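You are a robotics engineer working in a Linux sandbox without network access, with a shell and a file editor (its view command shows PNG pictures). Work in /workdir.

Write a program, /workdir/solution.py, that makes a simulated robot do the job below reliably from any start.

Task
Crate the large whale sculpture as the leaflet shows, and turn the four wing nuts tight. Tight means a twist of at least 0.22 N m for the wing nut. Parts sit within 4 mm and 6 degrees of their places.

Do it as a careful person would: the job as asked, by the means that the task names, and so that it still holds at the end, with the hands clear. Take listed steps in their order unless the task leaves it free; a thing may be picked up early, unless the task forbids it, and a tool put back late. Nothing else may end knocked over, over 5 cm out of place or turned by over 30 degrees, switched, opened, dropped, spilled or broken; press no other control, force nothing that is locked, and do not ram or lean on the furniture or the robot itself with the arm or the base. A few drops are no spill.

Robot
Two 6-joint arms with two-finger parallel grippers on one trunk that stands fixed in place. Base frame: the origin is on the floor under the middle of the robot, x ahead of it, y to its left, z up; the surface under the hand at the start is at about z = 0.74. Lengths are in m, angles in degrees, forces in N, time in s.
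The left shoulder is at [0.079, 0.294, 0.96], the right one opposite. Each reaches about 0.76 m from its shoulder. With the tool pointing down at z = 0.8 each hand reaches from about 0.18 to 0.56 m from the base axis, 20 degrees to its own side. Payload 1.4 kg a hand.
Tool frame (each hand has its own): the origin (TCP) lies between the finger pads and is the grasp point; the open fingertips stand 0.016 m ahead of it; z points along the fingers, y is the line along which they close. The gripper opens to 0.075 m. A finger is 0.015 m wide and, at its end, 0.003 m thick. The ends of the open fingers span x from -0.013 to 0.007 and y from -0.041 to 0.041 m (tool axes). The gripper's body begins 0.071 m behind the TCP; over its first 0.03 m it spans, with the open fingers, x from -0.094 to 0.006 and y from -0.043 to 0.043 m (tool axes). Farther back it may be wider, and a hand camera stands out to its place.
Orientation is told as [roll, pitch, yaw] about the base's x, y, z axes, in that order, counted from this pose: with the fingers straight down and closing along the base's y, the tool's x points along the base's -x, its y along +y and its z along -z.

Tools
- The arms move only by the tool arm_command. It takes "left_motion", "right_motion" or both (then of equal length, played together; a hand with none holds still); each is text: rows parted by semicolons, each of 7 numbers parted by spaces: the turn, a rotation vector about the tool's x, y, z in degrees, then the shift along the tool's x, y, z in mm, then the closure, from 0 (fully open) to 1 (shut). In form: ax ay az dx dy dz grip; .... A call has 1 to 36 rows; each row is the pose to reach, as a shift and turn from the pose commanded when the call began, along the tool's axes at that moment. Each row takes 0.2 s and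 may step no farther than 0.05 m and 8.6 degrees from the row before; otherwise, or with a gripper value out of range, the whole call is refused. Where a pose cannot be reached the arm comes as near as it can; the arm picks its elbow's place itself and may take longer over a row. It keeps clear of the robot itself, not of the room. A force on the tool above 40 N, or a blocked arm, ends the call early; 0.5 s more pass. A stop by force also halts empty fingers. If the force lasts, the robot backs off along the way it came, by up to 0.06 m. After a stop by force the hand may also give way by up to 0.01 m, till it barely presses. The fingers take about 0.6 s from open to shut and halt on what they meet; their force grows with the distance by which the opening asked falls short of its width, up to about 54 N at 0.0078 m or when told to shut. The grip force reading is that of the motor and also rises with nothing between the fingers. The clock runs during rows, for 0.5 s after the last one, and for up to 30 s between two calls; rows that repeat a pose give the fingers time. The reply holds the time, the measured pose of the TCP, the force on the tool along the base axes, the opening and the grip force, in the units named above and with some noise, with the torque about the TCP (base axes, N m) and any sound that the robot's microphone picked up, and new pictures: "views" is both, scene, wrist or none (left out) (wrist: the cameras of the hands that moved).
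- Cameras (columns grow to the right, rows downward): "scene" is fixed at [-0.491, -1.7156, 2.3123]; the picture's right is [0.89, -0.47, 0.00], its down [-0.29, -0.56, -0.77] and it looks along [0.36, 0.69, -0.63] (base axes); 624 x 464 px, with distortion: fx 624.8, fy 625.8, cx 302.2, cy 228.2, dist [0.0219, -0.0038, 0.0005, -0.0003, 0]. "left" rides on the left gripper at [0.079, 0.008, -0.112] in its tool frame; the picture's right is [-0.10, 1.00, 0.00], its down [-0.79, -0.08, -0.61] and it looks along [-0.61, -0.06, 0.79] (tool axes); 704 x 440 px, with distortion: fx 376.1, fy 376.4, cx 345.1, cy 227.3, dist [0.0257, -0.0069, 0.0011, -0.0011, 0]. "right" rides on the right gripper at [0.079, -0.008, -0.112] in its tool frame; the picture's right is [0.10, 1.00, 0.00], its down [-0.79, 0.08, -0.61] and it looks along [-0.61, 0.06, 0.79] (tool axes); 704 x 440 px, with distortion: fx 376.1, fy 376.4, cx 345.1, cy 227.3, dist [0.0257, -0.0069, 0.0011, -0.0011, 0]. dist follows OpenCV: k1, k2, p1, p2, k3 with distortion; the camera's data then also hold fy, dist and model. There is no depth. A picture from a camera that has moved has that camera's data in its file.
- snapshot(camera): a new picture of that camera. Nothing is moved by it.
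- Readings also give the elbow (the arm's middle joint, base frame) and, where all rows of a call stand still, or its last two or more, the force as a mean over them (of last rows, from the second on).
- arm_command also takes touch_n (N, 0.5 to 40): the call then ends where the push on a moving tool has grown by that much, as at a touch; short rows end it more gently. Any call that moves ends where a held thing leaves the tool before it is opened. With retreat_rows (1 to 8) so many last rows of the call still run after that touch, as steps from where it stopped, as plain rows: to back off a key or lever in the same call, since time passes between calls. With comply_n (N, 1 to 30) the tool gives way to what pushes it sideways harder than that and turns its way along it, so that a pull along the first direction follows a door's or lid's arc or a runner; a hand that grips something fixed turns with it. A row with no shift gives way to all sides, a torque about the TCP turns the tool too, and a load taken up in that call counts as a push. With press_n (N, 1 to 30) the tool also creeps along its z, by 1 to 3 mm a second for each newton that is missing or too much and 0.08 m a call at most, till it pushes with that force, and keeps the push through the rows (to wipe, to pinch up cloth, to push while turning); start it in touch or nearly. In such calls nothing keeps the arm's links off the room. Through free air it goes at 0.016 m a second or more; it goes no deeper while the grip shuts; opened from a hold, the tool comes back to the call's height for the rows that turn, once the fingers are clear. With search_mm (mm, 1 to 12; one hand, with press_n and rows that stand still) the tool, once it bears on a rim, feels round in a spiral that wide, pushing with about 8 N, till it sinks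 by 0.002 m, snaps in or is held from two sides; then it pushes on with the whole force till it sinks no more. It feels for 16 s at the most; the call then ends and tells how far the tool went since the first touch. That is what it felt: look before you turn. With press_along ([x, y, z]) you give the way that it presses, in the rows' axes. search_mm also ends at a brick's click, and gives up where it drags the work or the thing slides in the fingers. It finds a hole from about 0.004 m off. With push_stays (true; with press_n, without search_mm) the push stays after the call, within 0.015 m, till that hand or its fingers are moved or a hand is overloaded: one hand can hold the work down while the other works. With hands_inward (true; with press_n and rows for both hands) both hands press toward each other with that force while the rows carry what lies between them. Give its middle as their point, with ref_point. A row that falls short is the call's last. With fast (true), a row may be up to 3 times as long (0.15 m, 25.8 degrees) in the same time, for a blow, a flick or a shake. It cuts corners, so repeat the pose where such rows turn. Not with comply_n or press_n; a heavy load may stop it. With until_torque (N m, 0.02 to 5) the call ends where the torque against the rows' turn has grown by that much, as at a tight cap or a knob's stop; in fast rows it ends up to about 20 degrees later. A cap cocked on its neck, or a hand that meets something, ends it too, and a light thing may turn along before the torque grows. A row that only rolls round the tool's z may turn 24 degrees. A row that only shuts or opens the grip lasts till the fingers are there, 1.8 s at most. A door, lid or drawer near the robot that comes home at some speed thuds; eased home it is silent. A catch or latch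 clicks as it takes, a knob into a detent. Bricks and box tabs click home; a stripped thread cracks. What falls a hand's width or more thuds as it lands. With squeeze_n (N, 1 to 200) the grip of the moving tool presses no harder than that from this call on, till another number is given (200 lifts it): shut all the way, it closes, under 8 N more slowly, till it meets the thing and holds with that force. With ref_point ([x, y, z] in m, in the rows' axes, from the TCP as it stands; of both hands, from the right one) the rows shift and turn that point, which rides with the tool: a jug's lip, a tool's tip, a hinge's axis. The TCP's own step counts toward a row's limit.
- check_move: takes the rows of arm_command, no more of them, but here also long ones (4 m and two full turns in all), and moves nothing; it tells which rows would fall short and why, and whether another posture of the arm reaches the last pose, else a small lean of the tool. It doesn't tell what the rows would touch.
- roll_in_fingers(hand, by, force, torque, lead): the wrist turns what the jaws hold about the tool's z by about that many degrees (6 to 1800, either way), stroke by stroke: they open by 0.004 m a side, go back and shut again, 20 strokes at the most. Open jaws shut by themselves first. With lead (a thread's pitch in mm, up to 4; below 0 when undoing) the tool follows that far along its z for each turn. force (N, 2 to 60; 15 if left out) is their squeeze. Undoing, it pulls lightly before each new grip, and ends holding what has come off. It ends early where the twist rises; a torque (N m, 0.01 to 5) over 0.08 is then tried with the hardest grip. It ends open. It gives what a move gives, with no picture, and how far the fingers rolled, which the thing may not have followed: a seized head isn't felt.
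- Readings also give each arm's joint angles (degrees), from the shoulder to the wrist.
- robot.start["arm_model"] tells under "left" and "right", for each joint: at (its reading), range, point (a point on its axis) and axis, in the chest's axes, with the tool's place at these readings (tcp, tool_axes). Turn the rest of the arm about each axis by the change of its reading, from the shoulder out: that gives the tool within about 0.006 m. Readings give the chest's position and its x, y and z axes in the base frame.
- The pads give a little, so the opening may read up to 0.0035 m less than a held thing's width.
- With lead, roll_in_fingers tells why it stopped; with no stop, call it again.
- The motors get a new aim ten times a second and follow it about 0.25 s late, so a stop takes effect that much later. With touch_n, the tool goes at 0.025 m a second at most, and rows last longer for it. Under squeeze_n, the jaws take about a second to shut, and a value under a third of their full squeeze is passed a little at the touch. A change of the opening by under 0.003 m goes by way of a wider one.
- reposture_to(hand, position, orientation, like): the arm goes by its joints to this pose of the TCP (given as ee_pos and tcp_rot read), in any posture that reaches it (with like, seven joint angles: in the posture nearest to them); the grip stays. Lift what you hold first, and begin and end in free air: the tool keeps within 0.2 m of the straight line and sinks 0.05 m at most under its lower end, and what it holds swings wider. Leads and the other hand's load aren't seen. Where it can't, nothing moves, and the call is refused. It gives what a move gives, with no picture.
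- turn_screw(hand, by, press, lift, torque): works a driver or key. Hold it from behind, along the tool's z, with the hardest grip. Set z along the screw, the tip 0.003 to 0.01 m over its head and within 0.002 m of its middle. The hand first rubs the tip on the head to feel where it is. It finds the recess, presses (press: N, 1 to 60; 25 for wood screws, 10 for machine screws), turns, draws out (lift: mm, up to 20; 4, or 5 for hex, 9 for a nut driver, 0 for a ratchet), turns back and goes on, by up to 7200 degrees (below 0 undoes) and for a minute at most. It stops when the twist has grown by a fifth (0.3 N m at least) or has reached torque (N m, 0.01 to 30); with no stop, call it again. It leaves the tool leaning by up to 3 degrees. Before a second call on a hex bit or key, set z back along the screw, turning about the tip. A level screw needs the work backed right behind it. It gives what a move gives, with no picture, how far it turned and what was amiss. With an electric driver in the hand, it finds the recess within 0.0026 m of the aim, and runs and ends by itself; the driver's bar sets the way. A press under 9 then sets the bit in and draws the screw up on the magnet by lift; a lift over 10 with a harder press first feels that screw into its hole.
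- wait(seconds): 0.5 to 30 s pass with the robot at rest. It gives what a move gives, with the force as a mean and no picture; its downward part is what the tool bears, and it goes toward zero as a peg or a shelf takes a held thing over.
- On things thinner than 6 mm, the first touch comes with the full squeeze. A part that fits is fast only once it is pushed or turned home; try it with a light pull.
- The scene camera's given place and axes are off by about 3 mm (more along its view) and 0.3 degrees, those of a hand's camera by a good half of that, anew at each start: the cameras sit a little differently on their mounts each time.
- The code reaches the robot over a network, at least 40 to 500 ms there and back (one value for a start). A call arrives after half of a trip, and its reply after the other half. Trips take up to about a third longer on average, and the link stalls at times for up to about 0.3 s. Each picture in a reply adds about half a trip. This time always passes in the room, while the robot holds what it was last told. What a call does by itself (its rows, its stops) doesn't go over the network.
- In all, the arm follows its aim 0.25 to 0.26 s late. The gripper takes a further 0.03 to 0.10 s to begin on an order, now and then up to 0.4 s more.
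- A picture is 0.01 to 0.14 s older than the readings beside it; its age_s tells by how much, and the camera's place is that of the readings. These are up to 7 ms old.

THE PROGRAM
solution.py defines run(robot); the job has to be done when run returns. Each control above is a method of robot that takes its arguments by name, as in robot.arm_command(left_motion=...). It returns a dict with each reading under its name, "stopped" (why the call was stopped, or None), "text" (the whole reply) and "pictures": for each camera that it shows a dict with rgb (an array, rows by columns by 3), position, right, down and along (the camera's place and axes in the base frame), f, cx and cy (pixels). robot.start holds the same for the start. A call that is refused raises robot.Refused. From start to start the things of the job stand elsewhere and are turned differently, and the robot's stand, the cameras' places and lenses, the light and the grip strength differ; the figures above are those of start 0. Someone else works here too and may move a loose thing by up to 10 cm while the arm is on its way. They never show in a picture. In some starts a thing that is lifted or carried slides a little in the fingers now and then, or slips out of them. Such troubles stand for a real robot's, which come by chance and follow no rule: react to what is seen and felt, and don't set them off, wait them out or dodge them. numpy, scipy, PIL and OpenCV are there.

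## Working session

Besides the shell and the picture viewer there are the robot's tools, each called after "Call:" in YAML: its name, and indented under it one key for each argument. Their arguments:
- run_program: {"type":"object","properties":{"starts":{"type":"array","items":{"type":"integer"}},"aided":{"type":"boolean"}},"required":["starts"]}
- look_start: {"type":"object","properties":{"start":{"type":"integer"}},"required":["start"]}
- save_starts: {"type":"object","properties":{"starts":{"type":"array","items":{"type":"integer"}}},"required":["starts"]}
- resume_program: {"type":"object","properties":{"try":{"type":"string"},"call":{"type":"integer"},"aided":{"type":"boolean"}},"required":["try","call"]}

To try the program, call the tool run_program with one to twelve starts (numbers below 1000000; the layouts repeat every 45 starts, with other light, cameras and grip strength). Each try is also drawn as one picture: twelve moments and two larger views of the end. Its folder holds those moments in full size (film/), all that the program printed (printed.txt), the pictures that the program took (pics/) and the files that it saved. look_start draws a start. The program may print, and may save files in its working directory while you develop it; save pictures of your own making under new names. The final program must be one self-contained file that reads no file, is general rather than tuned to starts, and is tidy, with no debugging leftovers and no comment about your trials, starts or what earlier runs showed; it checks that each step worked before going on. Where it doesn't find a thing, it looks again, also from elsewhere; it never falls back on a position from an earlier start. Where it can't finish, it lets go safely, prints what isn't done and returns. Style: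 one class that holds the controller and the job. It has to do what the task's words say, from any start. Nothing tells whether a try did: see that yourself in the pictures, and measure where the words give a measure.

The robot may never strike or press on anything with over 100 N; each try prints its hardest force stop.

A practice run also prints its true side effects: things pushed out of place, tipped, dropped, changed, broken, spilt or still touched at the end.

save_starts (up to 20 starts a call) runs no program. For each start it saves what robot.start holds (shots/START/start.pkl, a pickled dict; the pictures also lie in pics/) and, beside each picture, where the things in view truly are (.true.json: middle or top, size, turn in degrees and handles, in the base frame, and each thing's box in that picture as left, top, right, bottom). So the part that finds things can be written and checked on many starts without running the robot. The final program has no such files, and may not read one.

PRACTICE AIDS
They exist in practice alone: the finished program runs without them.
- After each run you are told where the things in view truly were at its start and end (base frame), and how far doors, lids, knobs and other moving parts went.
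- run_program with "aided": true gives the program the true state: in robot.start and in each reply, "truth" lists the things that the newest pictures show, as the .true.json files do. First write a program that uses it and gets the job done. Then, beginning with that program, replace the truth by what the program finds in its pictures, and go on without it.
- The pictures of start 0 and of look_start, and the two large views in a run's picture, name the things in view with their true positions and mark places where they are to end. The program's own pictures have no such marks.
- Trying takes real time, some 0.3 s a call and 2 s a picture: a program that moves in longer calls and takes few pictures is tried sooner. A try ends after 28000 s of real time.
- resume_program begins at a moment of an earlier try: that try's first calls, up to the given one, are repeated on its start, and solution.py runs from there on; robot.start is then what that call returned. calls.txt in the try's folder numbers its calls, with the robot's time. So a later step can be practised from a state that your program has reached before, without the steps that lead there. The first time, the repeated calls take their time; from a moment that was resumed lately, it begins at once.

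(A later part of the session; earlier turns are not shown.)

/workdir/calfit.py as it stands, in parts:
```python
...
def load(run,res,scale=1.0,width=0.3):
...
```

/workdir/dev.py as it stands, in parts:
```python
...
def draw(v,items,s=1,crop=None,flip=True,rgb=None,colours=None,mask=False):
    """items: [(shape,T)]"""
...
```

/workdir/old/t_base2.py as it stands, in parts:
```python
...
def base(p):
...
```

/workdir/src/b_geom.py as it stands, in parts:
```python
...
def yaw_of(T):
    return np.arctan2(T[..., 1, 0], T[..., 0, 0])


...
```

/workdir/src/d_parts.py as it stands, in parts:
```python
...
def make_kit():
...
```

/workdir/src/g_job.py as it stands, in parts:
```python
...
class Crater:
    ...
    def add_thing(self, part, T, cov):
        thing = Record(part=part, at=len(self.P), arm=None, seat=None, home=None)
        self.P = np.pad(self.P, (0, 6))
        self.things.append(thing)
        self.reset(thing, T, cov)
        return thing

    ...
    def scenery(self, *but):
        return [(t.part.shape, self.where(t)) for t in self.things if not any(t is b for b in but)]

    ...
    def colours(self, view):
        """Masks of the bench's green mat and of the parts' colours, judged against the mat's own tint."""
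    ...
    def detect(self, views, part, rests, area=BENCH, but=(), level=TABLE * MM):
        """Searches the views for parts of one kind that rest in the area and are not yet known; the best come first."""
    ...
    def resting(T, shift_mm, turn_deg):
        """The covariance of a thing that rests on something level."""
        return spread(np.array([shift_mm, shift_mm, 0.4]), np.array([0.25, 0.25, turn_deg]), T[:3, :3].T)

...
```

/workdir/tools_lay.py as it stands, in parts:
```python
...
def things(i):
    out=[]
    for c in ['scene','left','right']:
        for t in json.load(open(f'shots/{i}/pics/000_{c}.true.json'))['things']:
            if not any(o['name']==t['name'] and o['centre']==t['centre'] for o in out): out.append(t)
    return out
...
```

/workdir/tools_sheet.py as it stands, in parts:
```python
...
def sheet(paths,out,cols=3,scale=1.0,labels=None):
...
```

```bash
cd /workdir && cat src/g_job.py
```

```text
# ---------------------------------------------------------------- the controller and the job

BENCH = np.array([[-400, -620], [285, 590]]) * MM       # where the loose parts may lie
OPEN = 0.075


class Crater:
    def __init__(self, robot):
        self.robot, self.kit, self.room = robot, make_kit(), room_shape()
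        self.trouble = robot.Refused
        self.arms = [Record(name=name, side=side, at=k * ARM_STATES, balls=hand_balls(side), q=None, play=np.zeros(6),
                            sag=np.zeros(6), grip=0.0, held=None, pads=np.zeros(3), mat=None)
                     for k, (name, side) in enumerate((("left", -1), ("right", 1)))]
        self.left, self.right = self.arms
        self.x = np.tile(np.concatenate([mean for mean, _ in ERRORS]), 2)
        self.P = np.diag(np.tile(np.concatenate([sd for _, sd in ERRORS]), 2) ** 2)
        for axis, (where, doubt) in enumerate(((0.46, 0.07), (-0.07, 0.08), (0.74 - TABLE * MM, 0.004))):
            both = [arm.at + ROOT.start + axis for arm in self.arms]
            self.x[both] = -where
            self.P[np.ix_(both, both)] += doubt ** 2
        self.things = []
        self.base = self.add_thing(self.kit.base, pose(), np.zeros((6, 6)))
        self.read(robot.start)
        for arm in self.arms:
            picture = robot.start["pictures"][arm.name]
            u, _, v = np.linalg.svd(np.c_[picture["right"], picture["down"], picture["along"]])
            arm.aim = chain(arm.side, arm.q)[6]
            arm.mount = inv(arm.aim) @ pose(picture["position"], u @ v)
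            arm.lens = make_view(picture)

    # ------------------------------------------------------------ readings and the filter

    def call(self, control, **arguments):
        reply = getattr(self.robot, control)(**arguments)
        self.read(reply)
        return reply

    def read(self, reply):
        """Takes in the readings; the joint angles are rounded, so the tool's pose is used to refine them."""
        for arm in self.arms:
            q = np.radians(np.delete(reply[arm.name + "_joint angles"], 2))
            R = Rotation.from_euler("xyz", reply[arm.name + "_tcp_rot"], degrees=True).as_matrix() * (-1, 1, -1)
            frames = chain(arm.side, q)
            weights = np.repeat([1 / (0.05 * MM), 1 / (0.03 * DEG)], 3)
            A = np.vstack([jacobian(arm.side, frames) * weights[:, None], np.eye(6) * weights[3]])
            miss = offset(frames[6], pose(reply[arm.name + "_ee_pos"], R)) * weights
            q = q + np.linalg.lstsq(A, np.r_[miss, np.zeros(6)], rcond=None)[0]
            if arm.q is not None:
                self.note_motion(arm, q - arm.q)
            arm.q, arm.width = q, reply[arm.name + "_gripper_width"]
            arm.force = np.array(reply.get(arm.name + "_mean force", reply[arm.name + "_wrist_force"]))
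            arm.torque = np.array(reply[arm.name + "_torque"])

    def note_motion(self, arm, step):
        """The joints' play is taken up against the motion, and what held only for the last posture fades."""
        step = np.where(np.abs(step) > 0.06 * DEG, step, 0)
        arm.play = np.clip(arm.play - step / (0.3 * DEG), -1, 1)
        keep, local = np.exp(-norm(step) / (40 * DEG)), np.arange(LOCAL.start, LOCAL.stop) + arm.at
        self.x[local] *= keep
        self.P[local] *= keep
        self.P[:, local] *= keep
        self.P[local, local] += (1 - keep ** 2) * ERRORS[1][1] ** 2

    def add_thing(self, part, T, cov):
        thing = Record(part=part, at=len(self.P), arm=None, seat=None, home=None)
        self.P = np.pad(self.P, (0, 6))
        self.things.append(thing)
        self.reset(thing, T, cov)
        return thing

    def reset(self, thing, T, cov, arm=None):
        """Forgets what was known of the thing's pose; T is in the tool's frame if an arm holds it."""
        own = slice(thing.at, thing.at + 6)
        self.P[own], self.P[:, own] = 0, 0
        self.P[own, own] = cov
        thing.T, thing.arm = T, arm

    def joint_errors(self, arm, q):
        """How far the joints are from their readings, and what each of the filter's terms adds to that."""
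        torque = weight_torques(arm.side, chain(arm.side, q), arm.held.part.weight if arm.held else 0.0)
        terms = np.stack(np.broadcast_arrays(1.0, 1.0, arm.play, torque, np.tanh(torque / 0.05)), -2)
        return (terms * self.x[arm.at:arm.at + ROOT.start].reshape(5, 6)).sum(-2), terms

    def root(self, arm):
        errors = self.x[arm.at:][ROOT]
        return shifted(swung(pose(), errors[3:], shoulder(arm.side)), errors[:3])

    def frames(self, arm, q=None):
        """The true frames of the arm's joints and of its tool at the readings q."""
        q = arm.q if q is None else q
        root = self.root(arm)
        frames = [root @ F for F in chain(arm.side, q + self.joint_errors(arm, q)[0])]
        return frames[:6] + [nudge(frames[6], self.x[arm.at:][TOOL])]

    def tool(self, arm, q=None):
        return self.frames(arm, q)[6]

    def camera(self, arm):
        return shifted(arm.mount, -arm.pads)

    def readings_for(self, arm, T):
        """The readings at which the tool is truly at T; not finite where it cannot get there."""
        q = joints_for(arm.side, inv(self.root(arm)) @ T @ inv(nudge(pose(), self.x[arm.at:][TOOL])))
        return q - self.joint_errors(arm, q)[0]

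    def tool_jacobian(self, arm):
        """How the filter's state nudges the tool, in its own axes."""
        frames, H = self.frames(arm), np.zeros((6, len(self.P)))
        own = H[:, arm.at:arm.at + ARM_STATES]
        own[:, :ROOT.start] = np.tile(jacobian(arm.side, frames), 5) * self.joint_errors(arm, arm.q)[1].ravel()
        own[:, ROOT] = adjoint(inv(frames[6]) @ pose(frames[0][:3, 3]))
        own[:, TOOL] = np.eye(6)
        return H

    def where(self, thing):
        return self.tool(thing.arm) @ thing.T if thing.arm else thing.T

    def sight_jacobian(self, arm, thing):
        """How the filter's state nudges the thing as the arm's camera sees it, in the thing's axes."""
        H = np.zeros((6, len(self.P)))
        H[:, thing.at:thing.at + 6] = np.eye(6)
        if thing.arm is not arm:
            H -= adjoint(inv(self.where(thing)) @ self.tool(arm)) @ self.tool_jacobian(arm)
            if thing.arm:
                H += adjoint(inv(thing.T)) @ self.tool_jacobian(thing.arm)
        return H

    def update(self, H, S, step, info):
        """The Kalman update for a sighting whose nudge had the covariance S and came out as step."""
        gain = np.linalg.solve(S, H @ self.P).T
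        change = gain @ step
        self.P = self.P - gain @ (S - np.linalg.inv(np.linalg.inv(S) + info)) @ gain.T
        self.P = (self.P + self.P.T) / 2
        self.x = self.x + change[:len(self.x)]
        for thing in self.things:
            thing.T = nudge(thing.T, change[thing.at:thing.at + 6])

    # ------------------------------------------------------------ seeing

    def picture(self, arm):
        """A new view from the arm's camera, with the robot's own parts masked."""
        view = make_view(self.call("snapshot", camera=arm.name)["pictures"][arm.name])
        view.arm, view.q, view.play = arm, arm.q, arm.play
        view.T = self.tool(arm) @ self.camera(arm)
        bodies = [apply(self.tool(arm), corners) for corners in finger_bodies(arm.width)]
        view.free &= 1 - silhouette(view, bodies, 5)
        other = self.other(arm)
        middles, radii = self.balls(other, other.q, other.width)
        cube = np.array([(x, y, z) for x in (-1, 1) for y in (-1, 1) for z in (-1, 1)]) * 0.85
        view.free &= 1 - silhouette(view, middles[:, None] + radii[:, None, None] * cube, 6)
        return view

    def other(self, arm):
        return self.right if arm is self.left else self.left

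    def scenery(self, *but):
        return [(t.part.shape, self.where(t)) for t in self.things if not any(t is b for b in but)]

    def track(self, view, thing, least=0.55, start=None):
        """Fits a thing to the newest view; if enough of its edges are there, the filter learns from it."""
        arm, shape = view.arm, thing.part.shape
        view.T = self.tool(arm) @ self.camera(arm)
        T, others, H = self.where(thing), self.scenery(thing), self.sight_jacobian(arm, thing)
        S = H @ self.P @ H.T + spread(0.08, 0.03)
        points, tangents = visible_edges(view, shape, T, others)
        if len(points) < 12:
            return Record(found=False, share=0.0, seen=0.0)
        J = pixel_jacobian(view, points, trace(view, points, tangents, T)[1], T)
        doubt = np.sqrt(((J @ S) * J).sum(1).mean())
        starts = [T if start is None else start]
        if doubt > 2 and start is None:
            blurs = [blur for blur in (8, 4, 2) if blur < 2 * doubt] + [1]
            starts.append(climb(lambda tries, blur: self.support([view], shape, tries, blur), T, 2 * S, blurs)[0])
        fits = [fit_shape([view], shape, T, S, others, (5, 3, 2, 2) if doubt > 1 else (3, 2, 2), s) for s in starts]
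        fit = max(fits, key=lambda f: f.share)
        step = offset(T, fit.T)
        fit.surprise = step @ np.linalg.solve(S, step)
        fit.found = fit.share > least and fit.seen > 10 and fit.surprise < 60
        if fit.found:
            info = fit.info * min(1.0, (100 / fit.seen) ** 0.5)
            self.update(H, S, step, info @ np.linalg.inv(np.eye(6) + spread(0.05, 0.02) @ info))
        return fit

    @staticmethod
    def support(views, shape, tries, blur, masks=None):
        """How well the views bear out the shape's edges at each of the poses in tries."""
        found = [edge_support(v, shape, tries, blur, masks and masks[k]) for k, v in enumerate(views)]
        strength, number = np.sum(found, 0)
        return strength / (number + 0.25)

    def colours(self, view):
        """Masks of the bench's green mat and of the parts' colours, judged against the mat's own tint."""
        if not hasattr(view, "masks"):
            red, blue, light = tints(view)
            green = (red < -0.04) & (blue < 0.06) & (light > 3.6) & (view.free > 0)
            if green.sum() > 20000 or view.arm.mat is None:
                view.arm.mat = [np.median(image[green]) for image in (red, blue, light)]
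            red, blue, light = red - view.arm.mat[0], blue - view.arm.mat[1], light - view.arm.mat[2]
            masks = dict(mat=(red < 0.09) & (blue < 0.1) & (light > -1.0) & (light < 0.5),
                         wood=(red > 0.14) & (blue < 0.1) & (red < 0.95), red=red > 0.62,
                         grey=(red > 0.08) & (red < 0.5) & (blue > -0.08 + 0.2 * red))
            view.masks = {name: mask.astype(np.uint8) & view.free for name, mask in masks.items()}
            view.masks["mat"] = cv2.erode(view.masks["mat"], np.ones((5, 5), np.uint8))
        return view.masks

    def detect(self, views, part, rests, area=BENCH, but=(), level=TABLE * MM):
        """Searches the views for parts of one kind that rest in the area and are not yet known; the best come first."""
        shape, others = part.shape, self.scenery(*but)
        size = norm(shape.half[:2])
        pitch = float(np.clip(size / 12, 3 * MM, 6 * MM))
        grid = np.stack(np.meshgrid(*[np.arange(a, b, pitch) for a, b in area.T], [level]), -1).reshape(-1, 3)
        blank = [1 - silhouette(v, [apply(P, c) for s, P in others if s is not self.kit.base.shape for c in s.corners]
                                + (self.kit.base.shape.corners if level < 0 else []), 1) for v in views]
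        found = []
        for rest in rests:
            reach = norm(apply(rest, np.vstack(shape.corners))[:, :2]).max()
            period = part.period if rest is part.rests[0] else 2 * np.pi
            yaws = np.arange(0, period, np.clip(1.4 * pitch / reach, 3 * DEG, 15 * DEG))
            tries = self.plausible(views, blank, part, grid, about(2, yaws) @ rest)
            for view, mask in zip(views, blank):
                own = tries[self.colour_votes([view], [mask], part, apply(tries, shape.core))[0] > 0.4]
                scores = self.support([view], shape, own, 3, [mask & view.free]) if len(own) else np.zeros(0)
                for _ in range(4):
                    if not len(scores) or scores.max() < 0.25:
                        break
                    T = own[scores.argmax()]
                    found.append(self.refine(view, part, T, pitch, others, mask))
                    scores[(norm(own[:, :3, 3] - T[:3, 3]) < 0.5 * size) & (norm(offset(T, own)[:, 3:]) < 0.5)] = 0
        found = sorted((f for f in found if f.share > 0.55), key=lambda f: -f.merit)
        best = []
        for fit in found:
            if all(distance(shape, apply(inv(b.T) @ fit.T, shape.core)).min() > 3 * MM for b in best):
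                best.append(fit)
        return best

    def colour_votes(self, views, blank, part, points):
        """For sets of points within a part: the best share of its colour in any view, and the worst share of mat."""
        votes = []
        for view, mask in zip(views, blank):
            at = cells(view, project(view, points))
            masks = self.colours(view)
            votes.append([(masks[part.colour][at] & mask[at]).mean(-1), masks["mat"][at].mean(-1)])
        return np.max(votes, 0)

    def plausible(self, views, blank, part, grid, turns):
        """The poses, of all turns at all points of the grid, at which the pictures show the part's colour."""
        core = apply(turns, part.shape.core)
        central = core[0, np.argmin(norm(core[0, :, :2]))] * EZ
        ring = central + np.c_[circle(0.25 * part.shape.half[:2].min(), n=5), np.zeros(5)]
        coloured, mat = self.colour_votes(views, blank, part, grid[:, None] + ring)
        grid = grid[(coloured > 0.1) & (mat < 0.7)]
        tries = [np.zeros((0, 4, 4))]
        for T, points in zip(turns, core[:, :12]):
            coloured, mat = self.colour_votes(views, blank, part, grid[:, None] + points)
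            tries.append(shifted(T, grid[(coloured > 0.4) & (mat < 0.3)]))
        return np.concatenate(tries)

    def refine(self, view, part, T, pitch, others, mask):
        """Fits a rough find to its view, and rates it."""
        shape, axes = part.shape, T[:3, :3].T
        swing = min(pitch / norm(shape.half[:2]) / DEG, 12)
        cov = spread(np.array([pitch / MM, pitch / MM, 1.0]), np.array([0.3, 0.3, swing]), axes)
        start = climb(lambda tries, blur: self.support([view], shape, tries, blur, [mask & view.free]), T, cov, (2, 1), 120)[0]
        fit = fit_shape([view], shape, T, 2 * cov, others, (3, 2, 2), start)
        whole = outline(shape, apply(inv(fit.T), view.T[:3, 3]))
        facing = whole[0][whole[2]]
        facing = facing[~hidden(shape, apply(inv(fit.T), view.T[:3, 3]), facing)]
        fit.part_seen = len(visible_edges(view, shape, fit.T, others)[0]) / max(len(facing), 1)
        fit.merit = fit.share * min(1.0, 0.4 + 0.7 * fit.part_seen) * fit.seen / (fit.seen + 10)
        return fit

    @staticmethod
    def resting(T, shift_mm, turn_deg):
        """The covariance of a thing that rests on something level."""
        return spread(np.array([shift_mm, shift_mm, 0.4]), np.array([0.25, 0.25, turn_deg]), T[:3, :3].T)

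    def find_base(self, view):
        """Searches one view for the base while the arm's errors are still unknown."""
        shape, H = self.kit.base.shape, self.sight_jacobian(view.arm, self.base)
        S = H @ self.P @ H.T + spread(1, 0.1)
        tries = nudge(pose(), np.random.default_rng(0).standard_normal((30000, 6)) @ np.linalg.cholesky(S).T * 1.1)
        coloured, mat = self.colour_votes([view], [view.free], self.kit.base, apply(tries, PLATE_POINTS))
        tries = tries[(coloured > 0.35) & (mat < 0.15)]
        if not len(tries):
            return False
        scores = self.support([view], shape, tries, 8)
        near = np.linalg.inv(np.linalg.inv(S) + np.linalg.inv(spread(np.array([8, 8, 15]), np.array([3, 3, 3]))))
        fits = []
        for _ in range(10):
            T = tries[scores.argmax()]
            scores[norm(tries[:, :2, 3] - T[:2, 3]) < 12 * MM] = 0
            start = climb(lambda tries, blur: self.support([view], shape, tries, blur), T, near, (6, 4, 3, 2))[0]
            fits.append(fit_shape([view], shape, pose(), S, (), (6, 4, 3, 2, 2), start))
        best = max(fits, key=lambda f: f.share * f.seen / (f.seen + 100))
        return best.seen > 200 and self.track(view, self.base, 0.6, best.T).found

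    # ------------------------------------------------------------ keeping clear

    def balls(self, arm, q, width, held=False):
        """Balls that cover the hand and forearm at the readings q, with points on what the hand holds."""
        frames = self.frames(arm, q)
        local, radii = arm.balls[:, :3] + np.outer(arm.balls[:, 4], EY) * width / 2, arm.balls[:, 3]
        if held and arm.held:
            shape = arm.held.part.shape
            skin = np.vstack([*shape.corners, shape.edges[::3, :3]])
            local, radii = np.vstack([local, apply(arm.held.T, skin)]), np.r_[radii, np.zeros(len(skin))]
        middles, more = arm_balls(arm.side, frames)
        return np.concatenate([apply(frames[6], local), middles], -2), np.r_[radii, more]

    def clearance(self, arm, q, width, scenery, held=False):
        """The least gap, up to 40 mm, between the arm and anything else, for each posture in q."""
        middles, radii = self.balls(arm, q, width, held)
        gaps = np.minimum(middles[..., 2] - TABLE * MM - radii + 1 * MM, 40 * MM)
        for shape, T in [(self.room, pose()), *scenery]:
            points = apply(inv(T), middles)
            near = (np.abs(points - shape.middle) - shape.half).max(-1) - radii < gaps
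            if near.any():
                gaps[near] = np.minimum(gaps[near], distance(shape, points[near]) - np.broadcast_to(radii, near.shape)[near])
        own = apply(inv(self.root(arm)), middles)
        trunk = np.maximum(own[..., 0] - 0.13, np.where(own[..., 2] < 1.03, np.abs(own[..., 1]) - 0.38, norm(own[..., :2]) - 0.13))
        other, sizes = self.balls(self.other(arm), self.other(arm).q, self.other(arm).width, True)
        big = radii > 10 * MM
        apart = (norm(middles[..., big, None, :] - other[::2]) - sizes[::2] - radii[big, None]).min((-1, -2)) - 20 * MM
        return np.minimum(np.minimum(gaps, trunk - radii).min(-1), apart)

    def obstacles(self, arm, *but):
        return self.scenery(*but, *[a.held for a in self.arms if a.held])

    # ------------------------------------------------------------ moving

    def send(self, arm, aims, grip=None, **options):
        """Sends joint aims as rows. Returns why the motion was stopped, if it was."""
        arm.grip = arm.grip if grip is None else grip
        poses, before = chain(arm.side, np.array(aims))[6], arm.q
        while len(poses):
            steps = offset(arm.aim, poses[:36])
            turned = np.cumsum(norm(offset(np.concatenate([[arm.aim], poses[:len(steps) - 1]]), poses[:36])[:, 3:]))
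            steps = steps[turned < 175 * DEG]
            rows = np.c_[steps[:, 3:] / DEG, steps[:, :3] / MM, np.full(len(steps), arm.grip)]
            text = ";".join(" ".join(f"{v:.3f}" for v in row) for row in rows)
            reply = self.call("arm_command", **{arm.name + "_motion": text}, **options)
            if reply["stopped"]:
                arm.aim = chain(arm.side, arm.q + arm.sag)[6]
                return reply["stopped"]
            arm.aim, poses = poses[len(steps) - 1], poses[len(steps):]
        return None

    def aim_of(self, arm):
        return joints_for(arm.side, arm.aim)

    def follow(self, arm, path, pace=45 * MM, grip=None, hold=0, learn=True, **options):
        """Goes along a path of readings, aiming ahead of each joint by what its friction holds it back."""
        path = np.vstack([arm.q, path])
        poses = chain(arm.side, path)[6]
        steps = offset(poses[:-1], poses[1:])
        pace = np.broadcast_to(pace, len(path))[1:]
        time = np.r_[0, np.cumsum(np.maximum(norm(steps[:, :3]) / pace, norm(steps[:, 3:]) / (pace / MM * 0.11 + 2) / DEG))]
        count = max(1, int(np.ceil(time[-1] + (time[-1] > 2))))
        marks = np.arange(1, count + 1) if count < 4 else np.r_[0.5 + np.arange(count - 1), count - 1]
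        rows = np.stack([np.interp(marks / marks[-1] * time[-1], time, joint) for joint in path.T], 1)
        rows[-1] = path[-1]
        aims, way, last = [], np.clip((self.aim_of(arm) - arm.q - arm.sag) / FRICTION, -1, 1), arm.q
        for q in rows:
            way = np.where(np.abs(q - last) > 0.04 * DEG, np.sign(q - last), 0.7 * way if count == 1 else way)
            aims.append(q + arm.sag + FRICTION * way)
            last = q
        stopped = self.send(arm, self.within_limits(arm, aims + aims[-1:] * hold), grip, **options)
        if learn and not stopped:
            self.learn_sag(arm, np.where(np.abs(arm.q - path[0]) > 0.15 * DEG, way, np.nan))
        return stopped

    def within_limits(self, arm, aims):
        """The aims, with more of them where a step would be too long for one row."""
        result, last = [], self.aim_of(arm)
        for q in aims:
            q = np.clip(q, LIMITS[0] - np.radians([0, 0, 2, 0, 0, 0]), LIMITS[1])
            step = offset(chain(arm.side, last)[6], chain(arm.side, q)[6])
            count = int(max(norm(step[:3]) / (48 * MM), norm(step[3:]) / (8.3 * DEG))) + 1
            result += [last + (q - last) * (k + 1) / count for k in range(count)]
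            last = q
        return result

    def learn_sag(self, arm, way):
        """What is left of the aim's lead beside friction is the load's doing."""
        lead = self.aim_of(arm) - arm.q
        moving = np.where(np.isnan(way), arm.sag, lead - FRICTION * np.nan_to_num(way))
        arm.sag = np.clip(arm.sag + 0.4 * (moving - arm.sag), lead - 1.5 * FRICTION, lead + 1.5 * FRICTION)

    def line(self, arm, goal, start=None):
        """The readings along the straight way of the tool to a goal."""
        start = self.tool(arm) if start is None else start
        step = offset(start, goal)
        count = 2 + int(max(norm(step[:3]) / (8 * MM), norm(step[3:]) / (4 * DEG)))
        return self.readings_for(arm, nudge(start, np.outer(np.arange(1, count + 1) / count, step)))

    def slide(self, arm, goal, pace=15 * MM, **options):
        return self.follow(arm, self.line(arm, goal), pace, **options)

    def settle(self, arm, goal, within, point=(0, 0, 0), tries=5):
        """Corrects the tool till a point that rides with it is within so many metres of where it belongs."""
        for attempt in range(tries + 1):
            miss = norm((apply(self.tool(arm), point) - apply(goal, point)) * (1, 1, 0.5))
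            if miss < within or attempt == tries:
                return miss
            self.follow(arm, self.readings_for(arm, goal), 6 * MM)

    def set_opening(self, arm, width, **options):
        return self.send(arm, [self.aim_of(arm)], float(np.clip(1 - width / OPEN, 0, 1)), **options)

    def raised(self, arm, q):
        """Postures above and behind q through which the arm may come to it or leave it."""
        T, result = self.tool(arm, q), []
        inward = unit((self.frames(arm, q)[0][:3, 3] - T[:3, 3]) * (1, 1, 0))
        for height in (T[2, 3] + 0.05, T[2, 3] + 0.11, 0.27):
            tries = shifted(T, EZ * max(height - T[2, 3], 0.02) + np.outer(np.arange(-2, 12) * 0.02, inward))
            postures = self.readings_for(arm, tries)
            costs = strain(postures) + np.abs(np.arange(-2, 12)) * 0.15
            if np.isfinite(costs.min()):
                result.append(postures[costs.argmin()])
        return result

    def route(self, arm, goal, width):
        """The shortest of some ways through joint space that keeps clear, with the gap at each of its steps."""
        scenery, start = self.obstacles(arm), arm.q
        ends = self.tool(arm, np.array([start, goal]))[:, :3, 3]
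        gaps_at_ends = self.clearance(arm, np.array([start, goal]), width, scenery, True)
        known = {}

        def leg(a, b):
            key = (a.tobytes(), b.tobytes())
            if key not in known:
                count = 2 + int(max(np.abs(b - a).max() / (3 * DEG), norm(np.subtract(*self.tool(arm, np.array([a, b]))[:, :3, 3])) / 0.012))
                path = a + np.outer(np.arange(1, count + 1) / count, b - a)
                gaps = self.clearance(arm, path, width, scenery, True)
                away = norm(self.tool(arm, path)[:, None, :3, 3] - ends)
                wanted = np.minimum((gaps_at_ends - 3 * MM + 0.2 * away).min(1), 28 * MM)
                known[key] = (path, gaps, (gaps - wanted).min())
            return known[key]

        middles = [np.radians([a, 5, 75, 75, 90, a]) for a in (0, 30)]
        ways = [[start, *a, *m, *b, goal] for a in [[]] + [[q] for q in self.raised(arm, start)]
                for b in [[]] + [[q] for q in self.raised(arm, goal)] for m in [[]] + [[q] for q in middles]]
        ways.sort(key=lambda way: norm(np.diff(way, axis=0) * (1, 1, 1, 0.6, 0.5, 0.3)).sum() + 0.05 * len(way))
        best = None
        for way in ways:
            legs = []
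            for a, b in zip(way, way[1:]):
                legs.append(leg(a, b))
                if best and legs[-1][2] <= best[0]:
                    break
            else:
                best = (min(l[2] for l in legs), np.vstack([l[0] for l in legs]), np.concatenate([l[1] for l in legs]))
                if best[0] >= 0:
                    break
        if best[0] < 0 and best[2].min() < min(4 * MM, gaps_at_ends.min() - 3 * MM):
            raise RuntimeError("there is no clear way for the " + arm.name + " arm")
        return best[1], best[2]

    def travel(self, arm, goal, width=None, hold=0):
        """Goes to the readings goal by a clear way, slowly where it is narrow."""
        path, gaps = self.route(arm, goal, max(arm.width, width or 0))
        grip = None if width is None else 1 - width / OPEN
        pace = np.clip(8 * MM + 1.1 * np.r_[gaps[0], gaps], 12 * MM, 45 * MM)
        stopped = self.follow(arm, path, pace, grip, hold)
        if stopped:
            raise RuntimeError(f"the {arm.name} arm was stopped on its way: {stopped}")

    def park(self, arm):
        """Folds the arm out of the way at its own side."""
        goal = np.radians([-15, -22, 105, 80, 90, 0])
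        if np.abs(goal - arm.q).max() > 3 * DEG:
            self.travel(arm, goal)

    def vantages(self, arm, target, ranges, direction, pixel=(345, 100)):
        """Postures, the best first, from which the camera sees a target at the pixel, nearly along a direction."""
        heading = np.arctan2(*(target - self.frames(arm)[0][:3, 3])[1::-1])
        turns = np.array([turn(EZ * (heading + yaw * DEG)) @ turn(EY * -tilt * DEG) * (-1, 1, -1)
                          for yaw in range(-105, 106, 15) for tilt in range(-20, 56, 10)])
        ray = self.camera(arm)[:3, :3] @ unit([*((np.array(pixel) - arm.lens.c) / arm.lens.f), 1])
        tries = np.concatenate([pose(target - turns @ (self.camera(arm)[:3, 3] + r * ray), turns) for r in ranges])
        postures = self.readings_for(arm, tries)
        costs = (strain(postures) + 4 * (1 - tries[:, :3, :3] @ ray @ unit(direction)) + 0.1 * norm(postures - arm.q)
                 + np.repeat(np.arange(len(ranges)) * 0.15, len(turns)))
        order = np.argsort(costs)[:min(60, np.isfinite(costs).sum())]
        if not len(order):
            return []
        gaps = self.clearance(arm, postures[order], max(arm.width, 0.02), self.obstacles(arm), True)
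        return list(postures[order[gaps > 25 * MM]])

    def look_at(self, arm, target, ranges, direction=-EZ, width=None, **options):
        """Takes the camera to a good place for seeing a target; the view, or None if there is no such place."""
        for goal in self.vantages(arm, np.asarray(target, float), ranges, direction, **options)[:1]:
            self.travel(arm, goal, width, hold=1)
            return self.picture(arm)
        return None
```

```bash
cd /workdir && cat explib.py solution.py tools_lay.py tools_sheet.py && cat old/ba.py && ls old old/src0 && ls runs/008_start7 runs/008_start7/pics | head -80
```

```text
import numpy as np, pickle, time, os
from kin import *
np.set_printoptions(precision=4,suppress=True,linewidth=170)
CAMP={'left':np.array([0.0791,0.0077,-0.1134]),'right':np.array([0.0791,-0.0079,-0.1122])}
def camR(h):
    m=SIDE[h]; r=np.array([0.0975*m,0.9952,0]); a=np.array([-0.6092,0.0597*m,0.7908]); r/=np.linalg.norm(r); a-=r*(r@a); a/=np.linalg.norm(a)
    return np.c_[r,np.cross(a,r),a]
def viewpose(h,target,R,dist,px=(345,110)):
    d=np.array([(px[0]-345)/376,(px[1]-227)/376,1]); d/=np.linalg.norm(d)
    return np.array(target)-R@(CAMP[h]+dist*camR(h)@d)
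def ok(h,p,R,m=2):
    q,s=ik(h,p,R); return s>0.004 and (q>LIM[:,0]+np.radians(m)).all() and (q<LIM[:,1]-np.radians(m)).all() and q[2]>np.radians(24)
class X:
    def __init__(s,robot):
        s.r=robot; s.last=robot.start; s.log=[('start',robot.start,None)]
        s.cmd={h:(np.array(s.last[h+'_ee_pos']),rpy(*s.last[h+'_tcp_rot'])) for h in('left','right')}
        s.g={'left':0.,'right':0.}
    def keep(s,tag,o):
        s.last=o
        s.log.append((tag,{k:v for k,v in o.items()},dict(s.cmd)))
    def rows(s,h,poses,g=None,tag='',**kw):
        p0,Ra=s.cmd[h]
        if g is not None: s.g[h]=g
        rows=[np.r_[Rot.from_matrix(Ra.T@R).as_rotvec(degrees=True),Ra.T@(p-p0)*1000,s.g[h]] for p,R in poses]
        o=s.r.arm_command(**{h+'_motion':';'.join(' '.join('%.4f'%v for v in r) for r in rows)},**kw)
        s.cmd[h]=poses[-1]; s.keep(tag,o); p,R=poses[-1]
        print(tag,h,'cmd',p,'got',o[h+'_ee_pos'],o[h+'_tcp_rot'],'F',o[h+'_wrist_force'],'dq',np.degrees(ik(h,p,R)[0]-readq(o,h)).round(1),'w',o[h+'_gripper_width'],o['stopped'],o['clock'])
        return o
    def go(s,h,p,R=None,g=None,step=0.04,hold=0,**kw):
        p0,Ra=s.cmd[h]; p=np.array(p,float)
        if R is None: R=Ra
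        w=Rot.from_matrix(Ra.T@R).as_rotvec()
        n=max(1,int(np.ceil(max(np.linalg.norm(p-p0)/step,np.degrees(np.linalg.norm(w))/8))))
        return s.rows(h,[(p0+(p-p0)*k/n,Ra@Rot.from_rotvec(w*k/n).as_matrix()) for k in list(range(1,n+1))+[n]*hold],g,**kw)
    def goq(s,h,q,g=None,hold=0,**kw):
        q0=ik(h,*s.cmd[h])[0]
        for n in range(1,80):
            P=[fk(h,q0+(q-q0)*k/n) for k in range(n+1)]
            if all(np.linalg.norm(a[0]-b[0])<0.045 and Rot.from_matrix(a[1].T@b[1]).magnitude()<np.radians(8.3) for a,b in zip(P,P[1:])): break
        P=P[1:]+[P[-1]]*hold
        while len(P)>36: s.rows(h,P[:30],g); P=P[30:]
        return s.rows(h,P,g,**kw)
    def goj(s,h,p,R,**kw): return s.goq(h,ik(h,np.array(p,float),R)[0],**kw)
    def save(s): pickle.dump(s.log,open('log.pkl','wb'))
import os,sys,time
sys.path.insert(0,'/workdir')
from explib import *
def run(robot):
    print('wall',time.time(),os.getpid())
    x=X(robot); rng=np.random.default_rng(0)
    seven=abs(robot.start['pictures']['scene']['position'][2]-2.3)<0.05 and abs(robot.start['pictures']['scene']['position'][1])<0.1
    x.goj('left',[0.3,0.4,1.02],rpy(0,0,0))
    h='right'
    x.goj(h,[0.40,-0.25,0.95],rpy(0,-15,20),hold=2,tag='home')
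    q0=ik(h,*x.cmd[h])[0]
    t=time.time()
    for d in [0.2]*8+[-0.2]*14+[0.1]*16+[1,0,0,-1,0,0.5,-0.5,2,-2]:
        q0=q0+np.radians(d); x.goq(h,q0,tag='fine')
    print('wall fine',time.time()-t)
    if seven:
        for h in ('right','left'):
            x.goj(h,[0.36,-0.3*SIDE[h],0.97],rpy(0,-5,0))
            for g in (0,0.2,0.4,0.6,0.8,0.9,1.0): x.go(h,x.cmd[h][0],g=g,hold=2,views='wrist',tag='fingers')
            x.go(h,x.cmd[h][0],g=0)
        # the left gripper seen by the right camera
        for Rl,pl,g in ((rpy(0,0,0),[0.36,0.1,1.0],0),(rpy(0,0,-80),[0.40,0.1,1.0],0),(rpy(0,0,-80),[0.40,0.1,1.0],1),(rpy(0,0,70),[0.38,0.1,1.0],0.9)):
            x.goj('left',pl,Rl,g=g,hold=2)
            for tgt,dist,R in ((np.add(pl,[0,0,0.03]),0.27,rot(2,np.radians(75))@rpy(0,-60,0)),(np.add(pl,[0,0,0.13]),0.42,rot(2,np.radians(70))@rpy(0,-75,0))):
                p=viewpose('right',tgt,R,dist)
                if ok('right',p,R): x.goj('right',p,R,hold=2,views='wrist',tag='grip')
                else: print('no',p,np.degrees(ik('right',p,R)[0]))
        x.goj('left',[0.3,0.4,1.02],rpy(0,0,0),g=0)
        h='right'
        x.goj(h,[0.33,-0.3,0.95],rpy(0,0,0))
        for yaw,pitch,dist in ((0,0,0.17),(45,-20,0.17),(90,-30,0.19),(-30,-10,0.17)):
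            R=rot(2,np.radians(yaw))@rpy(0,pitch,0); p=viewpose(h,[0.365,-0.21,0.745],R,dist,(345,120))
            if ok(h,p,R) and p[2]>0.775: 
                x.goj(h,p+[0,0,0.1],R); x.go(h,p,R,hold=2,views='wrist',tag='nut'); x.go(h,p+[0,0,0.1],R)
        x.goj(h,[0.36,-0.3,0.82],rpy(0,0,0),g=1,hold=2)
        for z in (0.79,0.775,0.77,0.765,0.76,0.755,0.75,0.745,0.74,0.735,0.73,0.725,0.72):
            o=x.go(h,[0.36,-0.3,z],hold=2,tag='press')
            if o['stopped'] or abs(o['right_wrist_force'][2])>22: break
        print(o['text'])
        x.go(h,[0.36,-0.3,0.80],hold=1,tag='up')
        o=x.go(h,[0.36,-0.3,0.735],step=0.005,touch_n=3,tag='touch'); print(o['text'])
        o=robot.arm_command(right_motion='0 0 0 0 0 0 1;0 0 0 0 0 0 1'); print(o['text'])
        o=robot.arm_command(right_motion='0 0 0 0 0 -20 1;0 0 0 0 0 -20 1'); print(o['text'])
    x.save(); print('wall',time.time())
import json,glob,pickle,numpy as np
def things(i):
    out=[]
    for c in ['scene','left','right']:
        for t in json.load(open(f'shots/{i}/pics/000_{c}.true.json'))['things']:
            if not any(o['name']==t['name'] and o['centre']==t['centre'] for o in out): out.append(t)
    return out
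if __name__=='__main__':
    names=set()
    for i in list(range(45)):
        T=things(i)
        for t in T: names.add((t['name'],tuple(t['size']),tuple(k for k in t)))
        s=pickle.load(open(f'shots/{i}/start.pkl','rb'))
        f=lambda n:' '.join(f"({t['centre'][0]:.2f},{t['centre'][1]:.2f},{t['yaw']:.0f}{'' if not t['tilt'] else ' TILT%d'%t['tilt']})" for t in T if t['name']==n)
        print(i,'cam',s['pictures']['scene']['position'].round(2),s['pictures']['scene']['rgb'].shape[:2],round(s['pictures']['scene']['f']),'chest',s['chest position'],s['pictures']['left']['rgb'].shape[:2],round(s['pictures']['left']['f']))
        print('   P',f('corner post'),'| C',f('foam cradle'),'| W',f('large whale sculpture'),'| L',f('crate lid'))
    for n in names: print(n)
import sys,cv2,numpy as np
def sheet(paths,out,cols=3,scale=1.0,labels=None):
    ims=[cv2.imread(p) if isinstance(p,str) else p for p in paths]
    h=max(i.shape[0] for i in ims);w=max(i.shape[1] for i in ims)
    rows=(len(ims)+cols-1)//cols
    S=np.zeros((rows*h,cols*w,3),np.uint8)
    for k,i in enumerate(ims):
        i=i.copy()
        if labels: cv2.putText(i,str(labels[k]),(5,20),0,0.7,(255,255,0),2)
        S[k//cols*h:k//cols*h+i.shape[0],k%cols*w:k%cols*w+i.shape[1]]=i
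    if scale!=1: S=cv2.resize(S,None,fx=scale,fy=scale,interpolation=cv2.INTER_AREA if scale<1 else cv2.INTER_CUBIC)
    cv2.imwrite(out,S)
from dev import *
import scipy.sparse as sp
def bundle(views,build,par,sig,camsig=(5,2),reaches=(4,3,2,2,2),camprior=None,verbose=True):
    """views: View with .T in world; build(par dict)->[(shape,pose)]; sig: dict of prior sd of free params"""
    names=list(sig); n=len(names); p0=dict(par); par=dict(par); T0=[v.T for v in views]; I=np.eye(4)
    for reach in reaches:
        parts=build(par)
        alts=[build({**par,k:par[k]+1e-4}) for k in names]
        H=np.diag([1/sig[k]**2 for k in names]); g=np.array([(p0[k]-par[k])/sig[k]**2 for k in names]); store=[];tot=0;cnt=0
        for v,Ta in zip(views,T0):
            eye=v.T[:3,3]
            def raw(parts):
                L=[s.seen_from(apply(inv(P),eye)) for s,P in parts]
                return np.vstack([apply(P,a[0]) for a,(s,P) in zip(L,parts)]),np.vstack([a[1]@P[:3,:3].T for a,(s,P) in zip(L,parts)])
            X,tan=raw(parts); idx=np.flatnonzero(v.shows(v.project(X))&(apply(inv(v.T),X)[:,2]>0.02))
            for s,P in parts: idx=idx[~s.hides(apply(inv(P),eye),apply(inv(P),X[idx]))]
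            pri=np.linalg.inv(spread(*camsig))
            if len(idx)<5: store.append(None); continue
            D=[]
            for a in alts:
                Y=raw(a)[0]; D.append((Y[idx]-X[idx])/1e-4 if Y.shape==X.shape else np.zeros((len(idx),3)))
            X,tan=X[idx],tan[idx]
            uv,nr,ln=v.trace(X,tan,I); gap,wt=v.feel(uv,nr,reach)
            C=apply(inv(v.T),X); gc=np.c_[nr*v.f,-(nr*v.f*C[:,:2]).sum(1)/C[:,2]]/C[:,2:]
            Jc=-np.c_[gc,np.cross(C,gc)]; gw=gc@v.T[:3,:3].T
            Jp=np.stack([(d*gw).sum(1) for d in D],1) if n else np.zeros((len(idx),0))
            w=np.minimum(ln/1.5,1)*wt/(1+(gap/(0.35*reach))**2)**2
            Hcc=Jc.T@(Jc*w[:,None])+pri; Hcp=Jc.T@(Jp*w[:,None]); gcv=Jc.T@(w*gap)-pri@offset(Ta,v.T)
            Hi=np.linalg.inv(Hcc); H+=Jp.T@(Jp*w[:,None])-Hcp.T@Hi@Hcp; g+=Jp.T@(w*gap)-Hcp.T@Hi@gcv
            store.append((Hi,Hcp,gcv)); tot+=(w*gap**2).sum();cnt+=w.sum(); v.info=Hcc-pri
        d=np.linalg.solve(H,g) if n else np.zeros(0)
        for k,x in zip(names,d): par[k]+=x*1.3
        for v,s in zip(views,store):
            if s: v.T=nudge(v.T,1.3*s[0]@(s[2]-s[1]@d))
        if verbose: print('rms',np.sqrt(tot/cnt),cnt)
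    sd=np.sqrt(np.diag(np.linalg.inv(H)))
    if verbose: print({k:(round(float(par[k]),2),round(float(s),2)) for k,s in zip(names,sd)})
    return par
old:
ba.py
camlib.py
dev0.py
src0
t_base0.py
t_base1.py
t_base2.py
t_cal.py
t_kin.py
t_mount.py
t_parts0.py
t_parts1.py
t_parts2.py
t_show.py
t_top.py

old/src0:
a_head.py
b_geom.py
c_shape.py
d_view.py
runs/008_start7:
calls.txt
film
film.png
log.pkl
pics
printed.txt
solution.py

runs/008_start7/pics:
000_left.json
000_left.png
000_right.json
000_right.png
000_scene.json
000_scene.png
059_right.json
059_right.png
061_right.json
061_right.png
062_right.json
062_right.png
063_right.json
063_right.png
065_right.json
065_right.png
066_right.json
066_right.png
067_right.json
067_right.png
071_left.json
071_left.png
072_left.json
072_left.png
073_left.json
073_left.png
075_left.json
075_left.png
076_left.json
076_left.png
077_left.json
077_left.png
078_left.json
078_left.png
082_right.json
082_right.png
084_right.json
084_right.png
086_right.json
086_right.png
088_right.json
088_right.png
090_right.json
090_right.png
092_right.json
092_right.png
095_right.json
095_right.png
096_right.json
096_right.png
101_right.json
101_right.png
105_right.json
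105_right.png
109_right.json
109_right.png
113_right.json
113_right.png
```

View /workdir/start0/pics/000_scene.png

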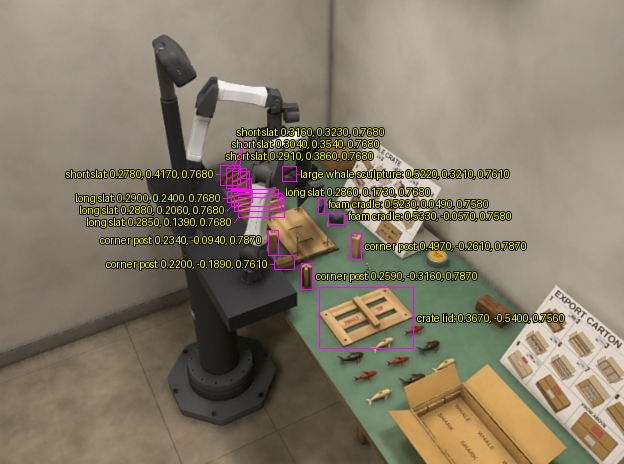

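```bash
cd /workdir && cat > t_d.py <<'E'
from dev import *
J,V=pickle.load(open('tmp/J7.pkl','rb'))
ims=[];lab=[]
for k,v in V.items():
    m=J.colours(v)
    im=np.clip(v.smooth,0,255).astype(np.uint8)[...,::-1].copy()
    o=im//3
    o[m['mat']>0]=(0,120,0); o[m['wood']>0]=(0,160,255); o[m['grey']>0]=(255,255,255);o[(m['grey']&m['wood'])>0]=(255,200,0); o[m['red']>0]=(0,0,255)
    ims.append(np.hstack([im[::-1,::-1],o[::-1,::-1]]));lab.append(k)
sheet(ims[:12],'tmp/a.png',2,0.5,lab)
E
python t_d.py
```

```text
(no output)
```

View /workdir/tmp/a.png

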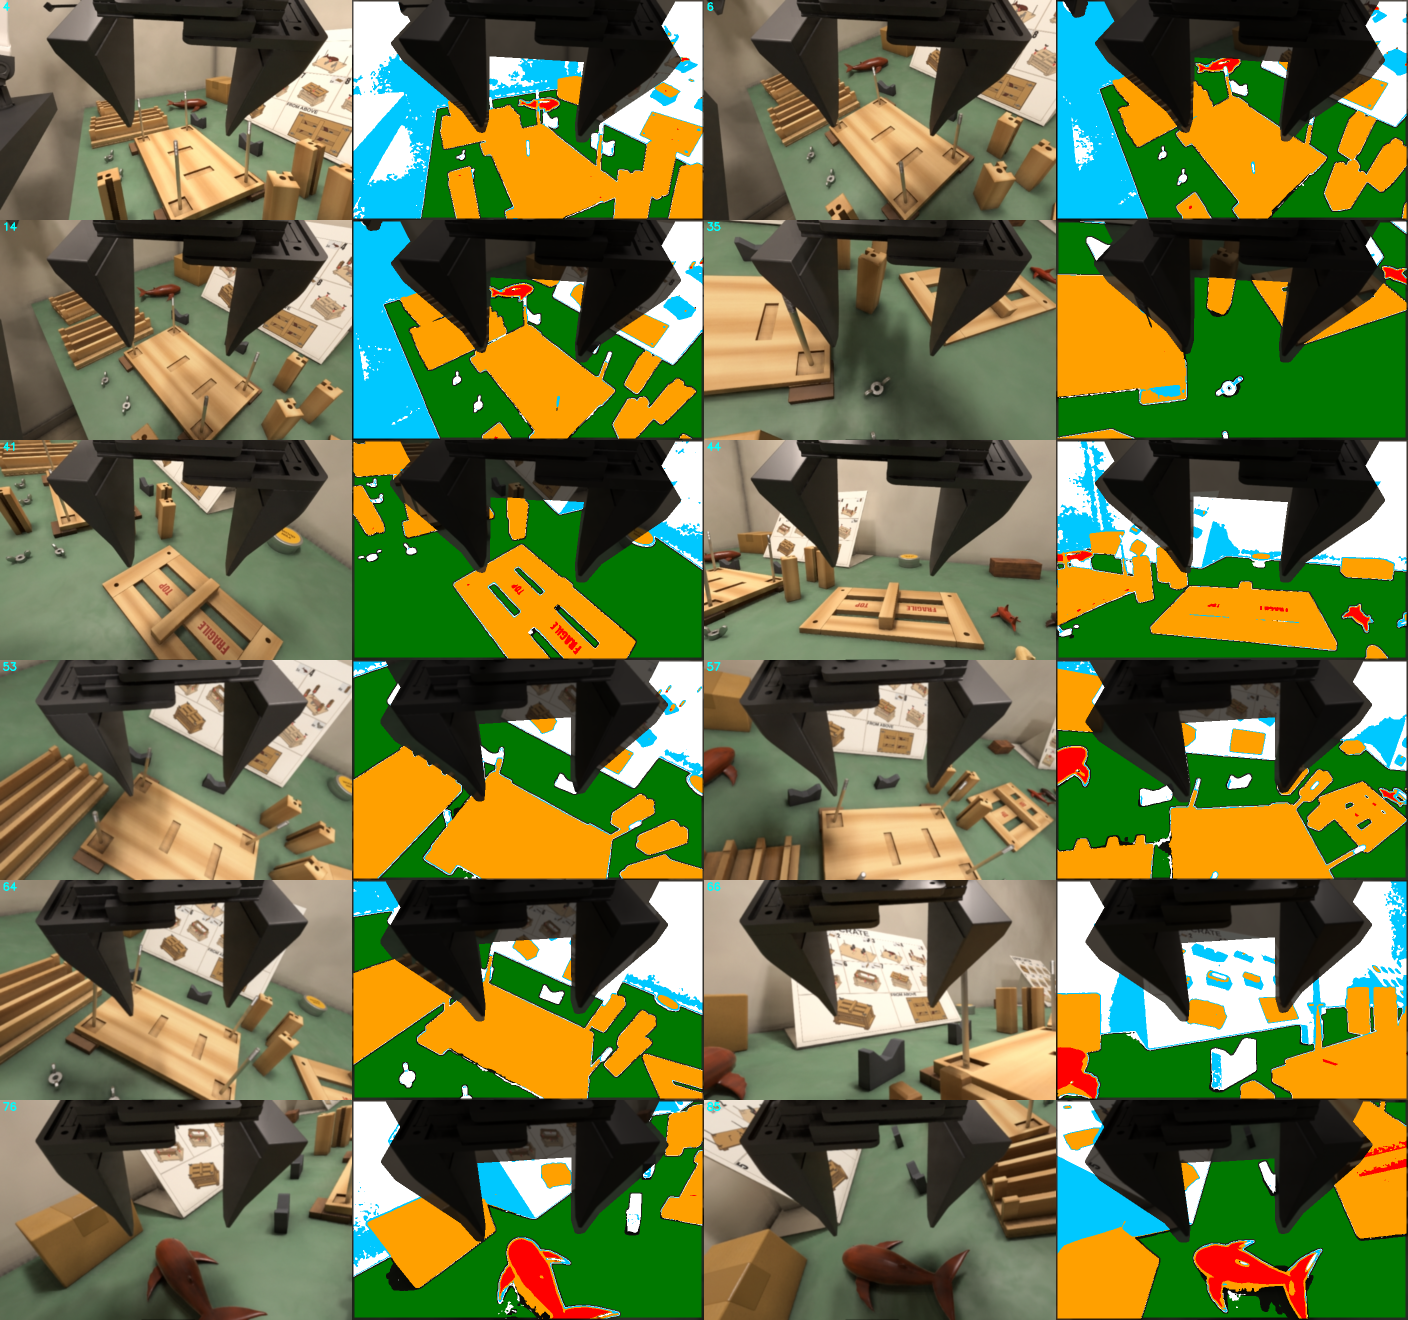

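```bash
cd /workdir && cat > t_d.py <<'E'
from dev import *
from tools_lay import things
J,V=pickle.load(open('tmp/J7.pkl','rb'))
J.kit=make_kit(); J.base.part=J.kit.base
views=[V[k] for k in (4,6,14,41,44,53,57,64,76,85,94)]
kit=J.kit
for part,n in ((kit.racks['long'][0],1),(kit.racks['short'][0],1),(kit.lid,1),(kit.whale,1),(kit.post,4),(kit.cradle,2),(kit.nut,4)):
    t=time.time(); F=J.detect(views,part,part.rests[:3 if part is kit.post else 1])
    print(part.name,round(time.time()-t,1))
    for f in F[:n+3]: print('   ',(f.T[:3,3]/MM).round(1),round(yaw_of(f.T)/DEG,1),f.T[2,2].round(2),'share %.2f seen %.0f part %.2f merit %.2f'%(f.share,f.seen,f.part_seen,f.merit))
    for f in F[:n]: J.add_thing(part,f.T,J.resting(f.T,3,3))
for t in things(7): print(t['name'],((np.array(t['centre'])-[0.459,-0.013,0.7657])/MM).round(),t['yaw'])
sheet([draw(v,J.scenery()) for v in views[:9]],'tmp/a.png',3,0.7)
pickle.dump((J,V),open('tmp/J7b.pkl','wb'))
E
python t_d.py
```

```text
long rack 32.0
    [-78.7 245.5 -25.9] 177.7 1.0 share 0.98 seen 307 part 0.75 merit 0.88
    [-161.   446.3  -27.8] 6.0 1.0 share 0.84 seen 357 part 0.54 merit 0.63
    [ 103.3 -401.1  -25.3] 98.4 1.0 share 0.58 seen 73 part 0.31 merit 0.31
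short rack 14.8
    [-106.8  451.1  -27.2] -174.3 1.0 share 0.87 seen 446 part 0.89 merit 0.85
    [ 134.3 -515.3  -25.2] 9.1 1.0 share 0.57 seen 109 part 0.47 merit 0.38
lid 24.8
    [  68.8 -417.9  -25.1] 103.8 1.0 share 0.96 seen 510 part 1.00 merit 0.95
whale 2.4
    [162.  327.6 -25.9] -15.7 1.0 share 0.87 seen 43 part 0.98 merit 0.70
post 251.8
    [ 125.9 -224.9  -26.8] -9.8 1.0 share 0.97 seen 156 part 1.00 merit 0.91
    [ 149.8 -160.9  -25.4] -90.1 1.0 share 0.98 seen 99 part 1.00 merit 0.89
    [  43.1 -196.8  -25.7] -122.3 1.0 share 0.91 seen 112 part 1.00 merit 0.84
    [-152.8  -88.6  -25.9] -90.6 1.0 share 0.92 seen 151 part 0.76 merit 0.80
    [ 294.5 -139.1  -11. ] 178.7 0.0 share 0.76 seen 141 part 0.91 merit 0.71
cradle 35.5
    [164.3 -21.3 -25.7] 97.8 1.0 share 0.95 seen 57 part 0.90 merit 0.81
    [127.7 167.8 -26. ] 105.3 1.0 share 0.89 seen 70 part 0.85 merit 0.77
    [ 278.3 -130.2  -25.7] -176.5 1.0 share 0.70 seen 49 part 0.79 merit 0.56
    [289.5 100.6 -25. ] 102.1 1.0 share 0.57 seen 50 part 1.00 merit 0.48
    [285.9 -59.1 -25.3] 102.1 1.0 share 0.56 seen 35 part 0.64 merit 0.37
nut 30.7
    [-150.8  106.3  -25.8] 55.2 1.0 share 0.86 seen 60 part 1.00 merit 0.74
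    [ -95.3 -191.6  -25.5] 116.8 1.0 share 0.85 seen 60 part 0.86 merit 0.73
    [-141.9   18.8  -25.7] 46.3 1.0 share 0.89 seen 45 part 1.00 merit 0.73
    [-158.9 -182.3  -25.6] 8.8 1.0 share 0.79 seen 61 part 1.00 merit 0.68
    [287.1  16.8 -25.2] 164.3 1.0 share 0.59 seen 35 part 1.00 merit 0.45
    [  94.7 -619.8  -25.8] 174.0 1.0 share 0.58 seen 30 part 1.00 merit 0.43
    [ 287.4 -192.   -25.2] -173.5 1.0 share 0.55 seen 32 part 1.00 merit 0.42
foam cradle [127. 168.  -8.] 105.0
foam cradle [164. -21.  -8.] -82.0
large whale sculpture [169. 339.  -5.] -22.0
corner post [  44. -197.   21.] -33.0
corner post [-153.  -89.   21.] -180.0
corner post [ 150. -160.   21.] -91.0
corner post [ 125. -223.   21.] -9.0
long slat [-77. 297.   2.] -2.0
long slat [-78. 263.   2.] -2.0
long slat [-79. 229.   2.] -2.0
long slat [-80. 195.   2.] -2.0
short slat [-114.  500.    2.] 6.0
short slat [-110.  467.    2.] 6.0
short slat [-107.  433.    2.] 6.0
short slat [-103.  399.    2.] 6.0
crate lid [  68. -417.  -10.] 104.0
```

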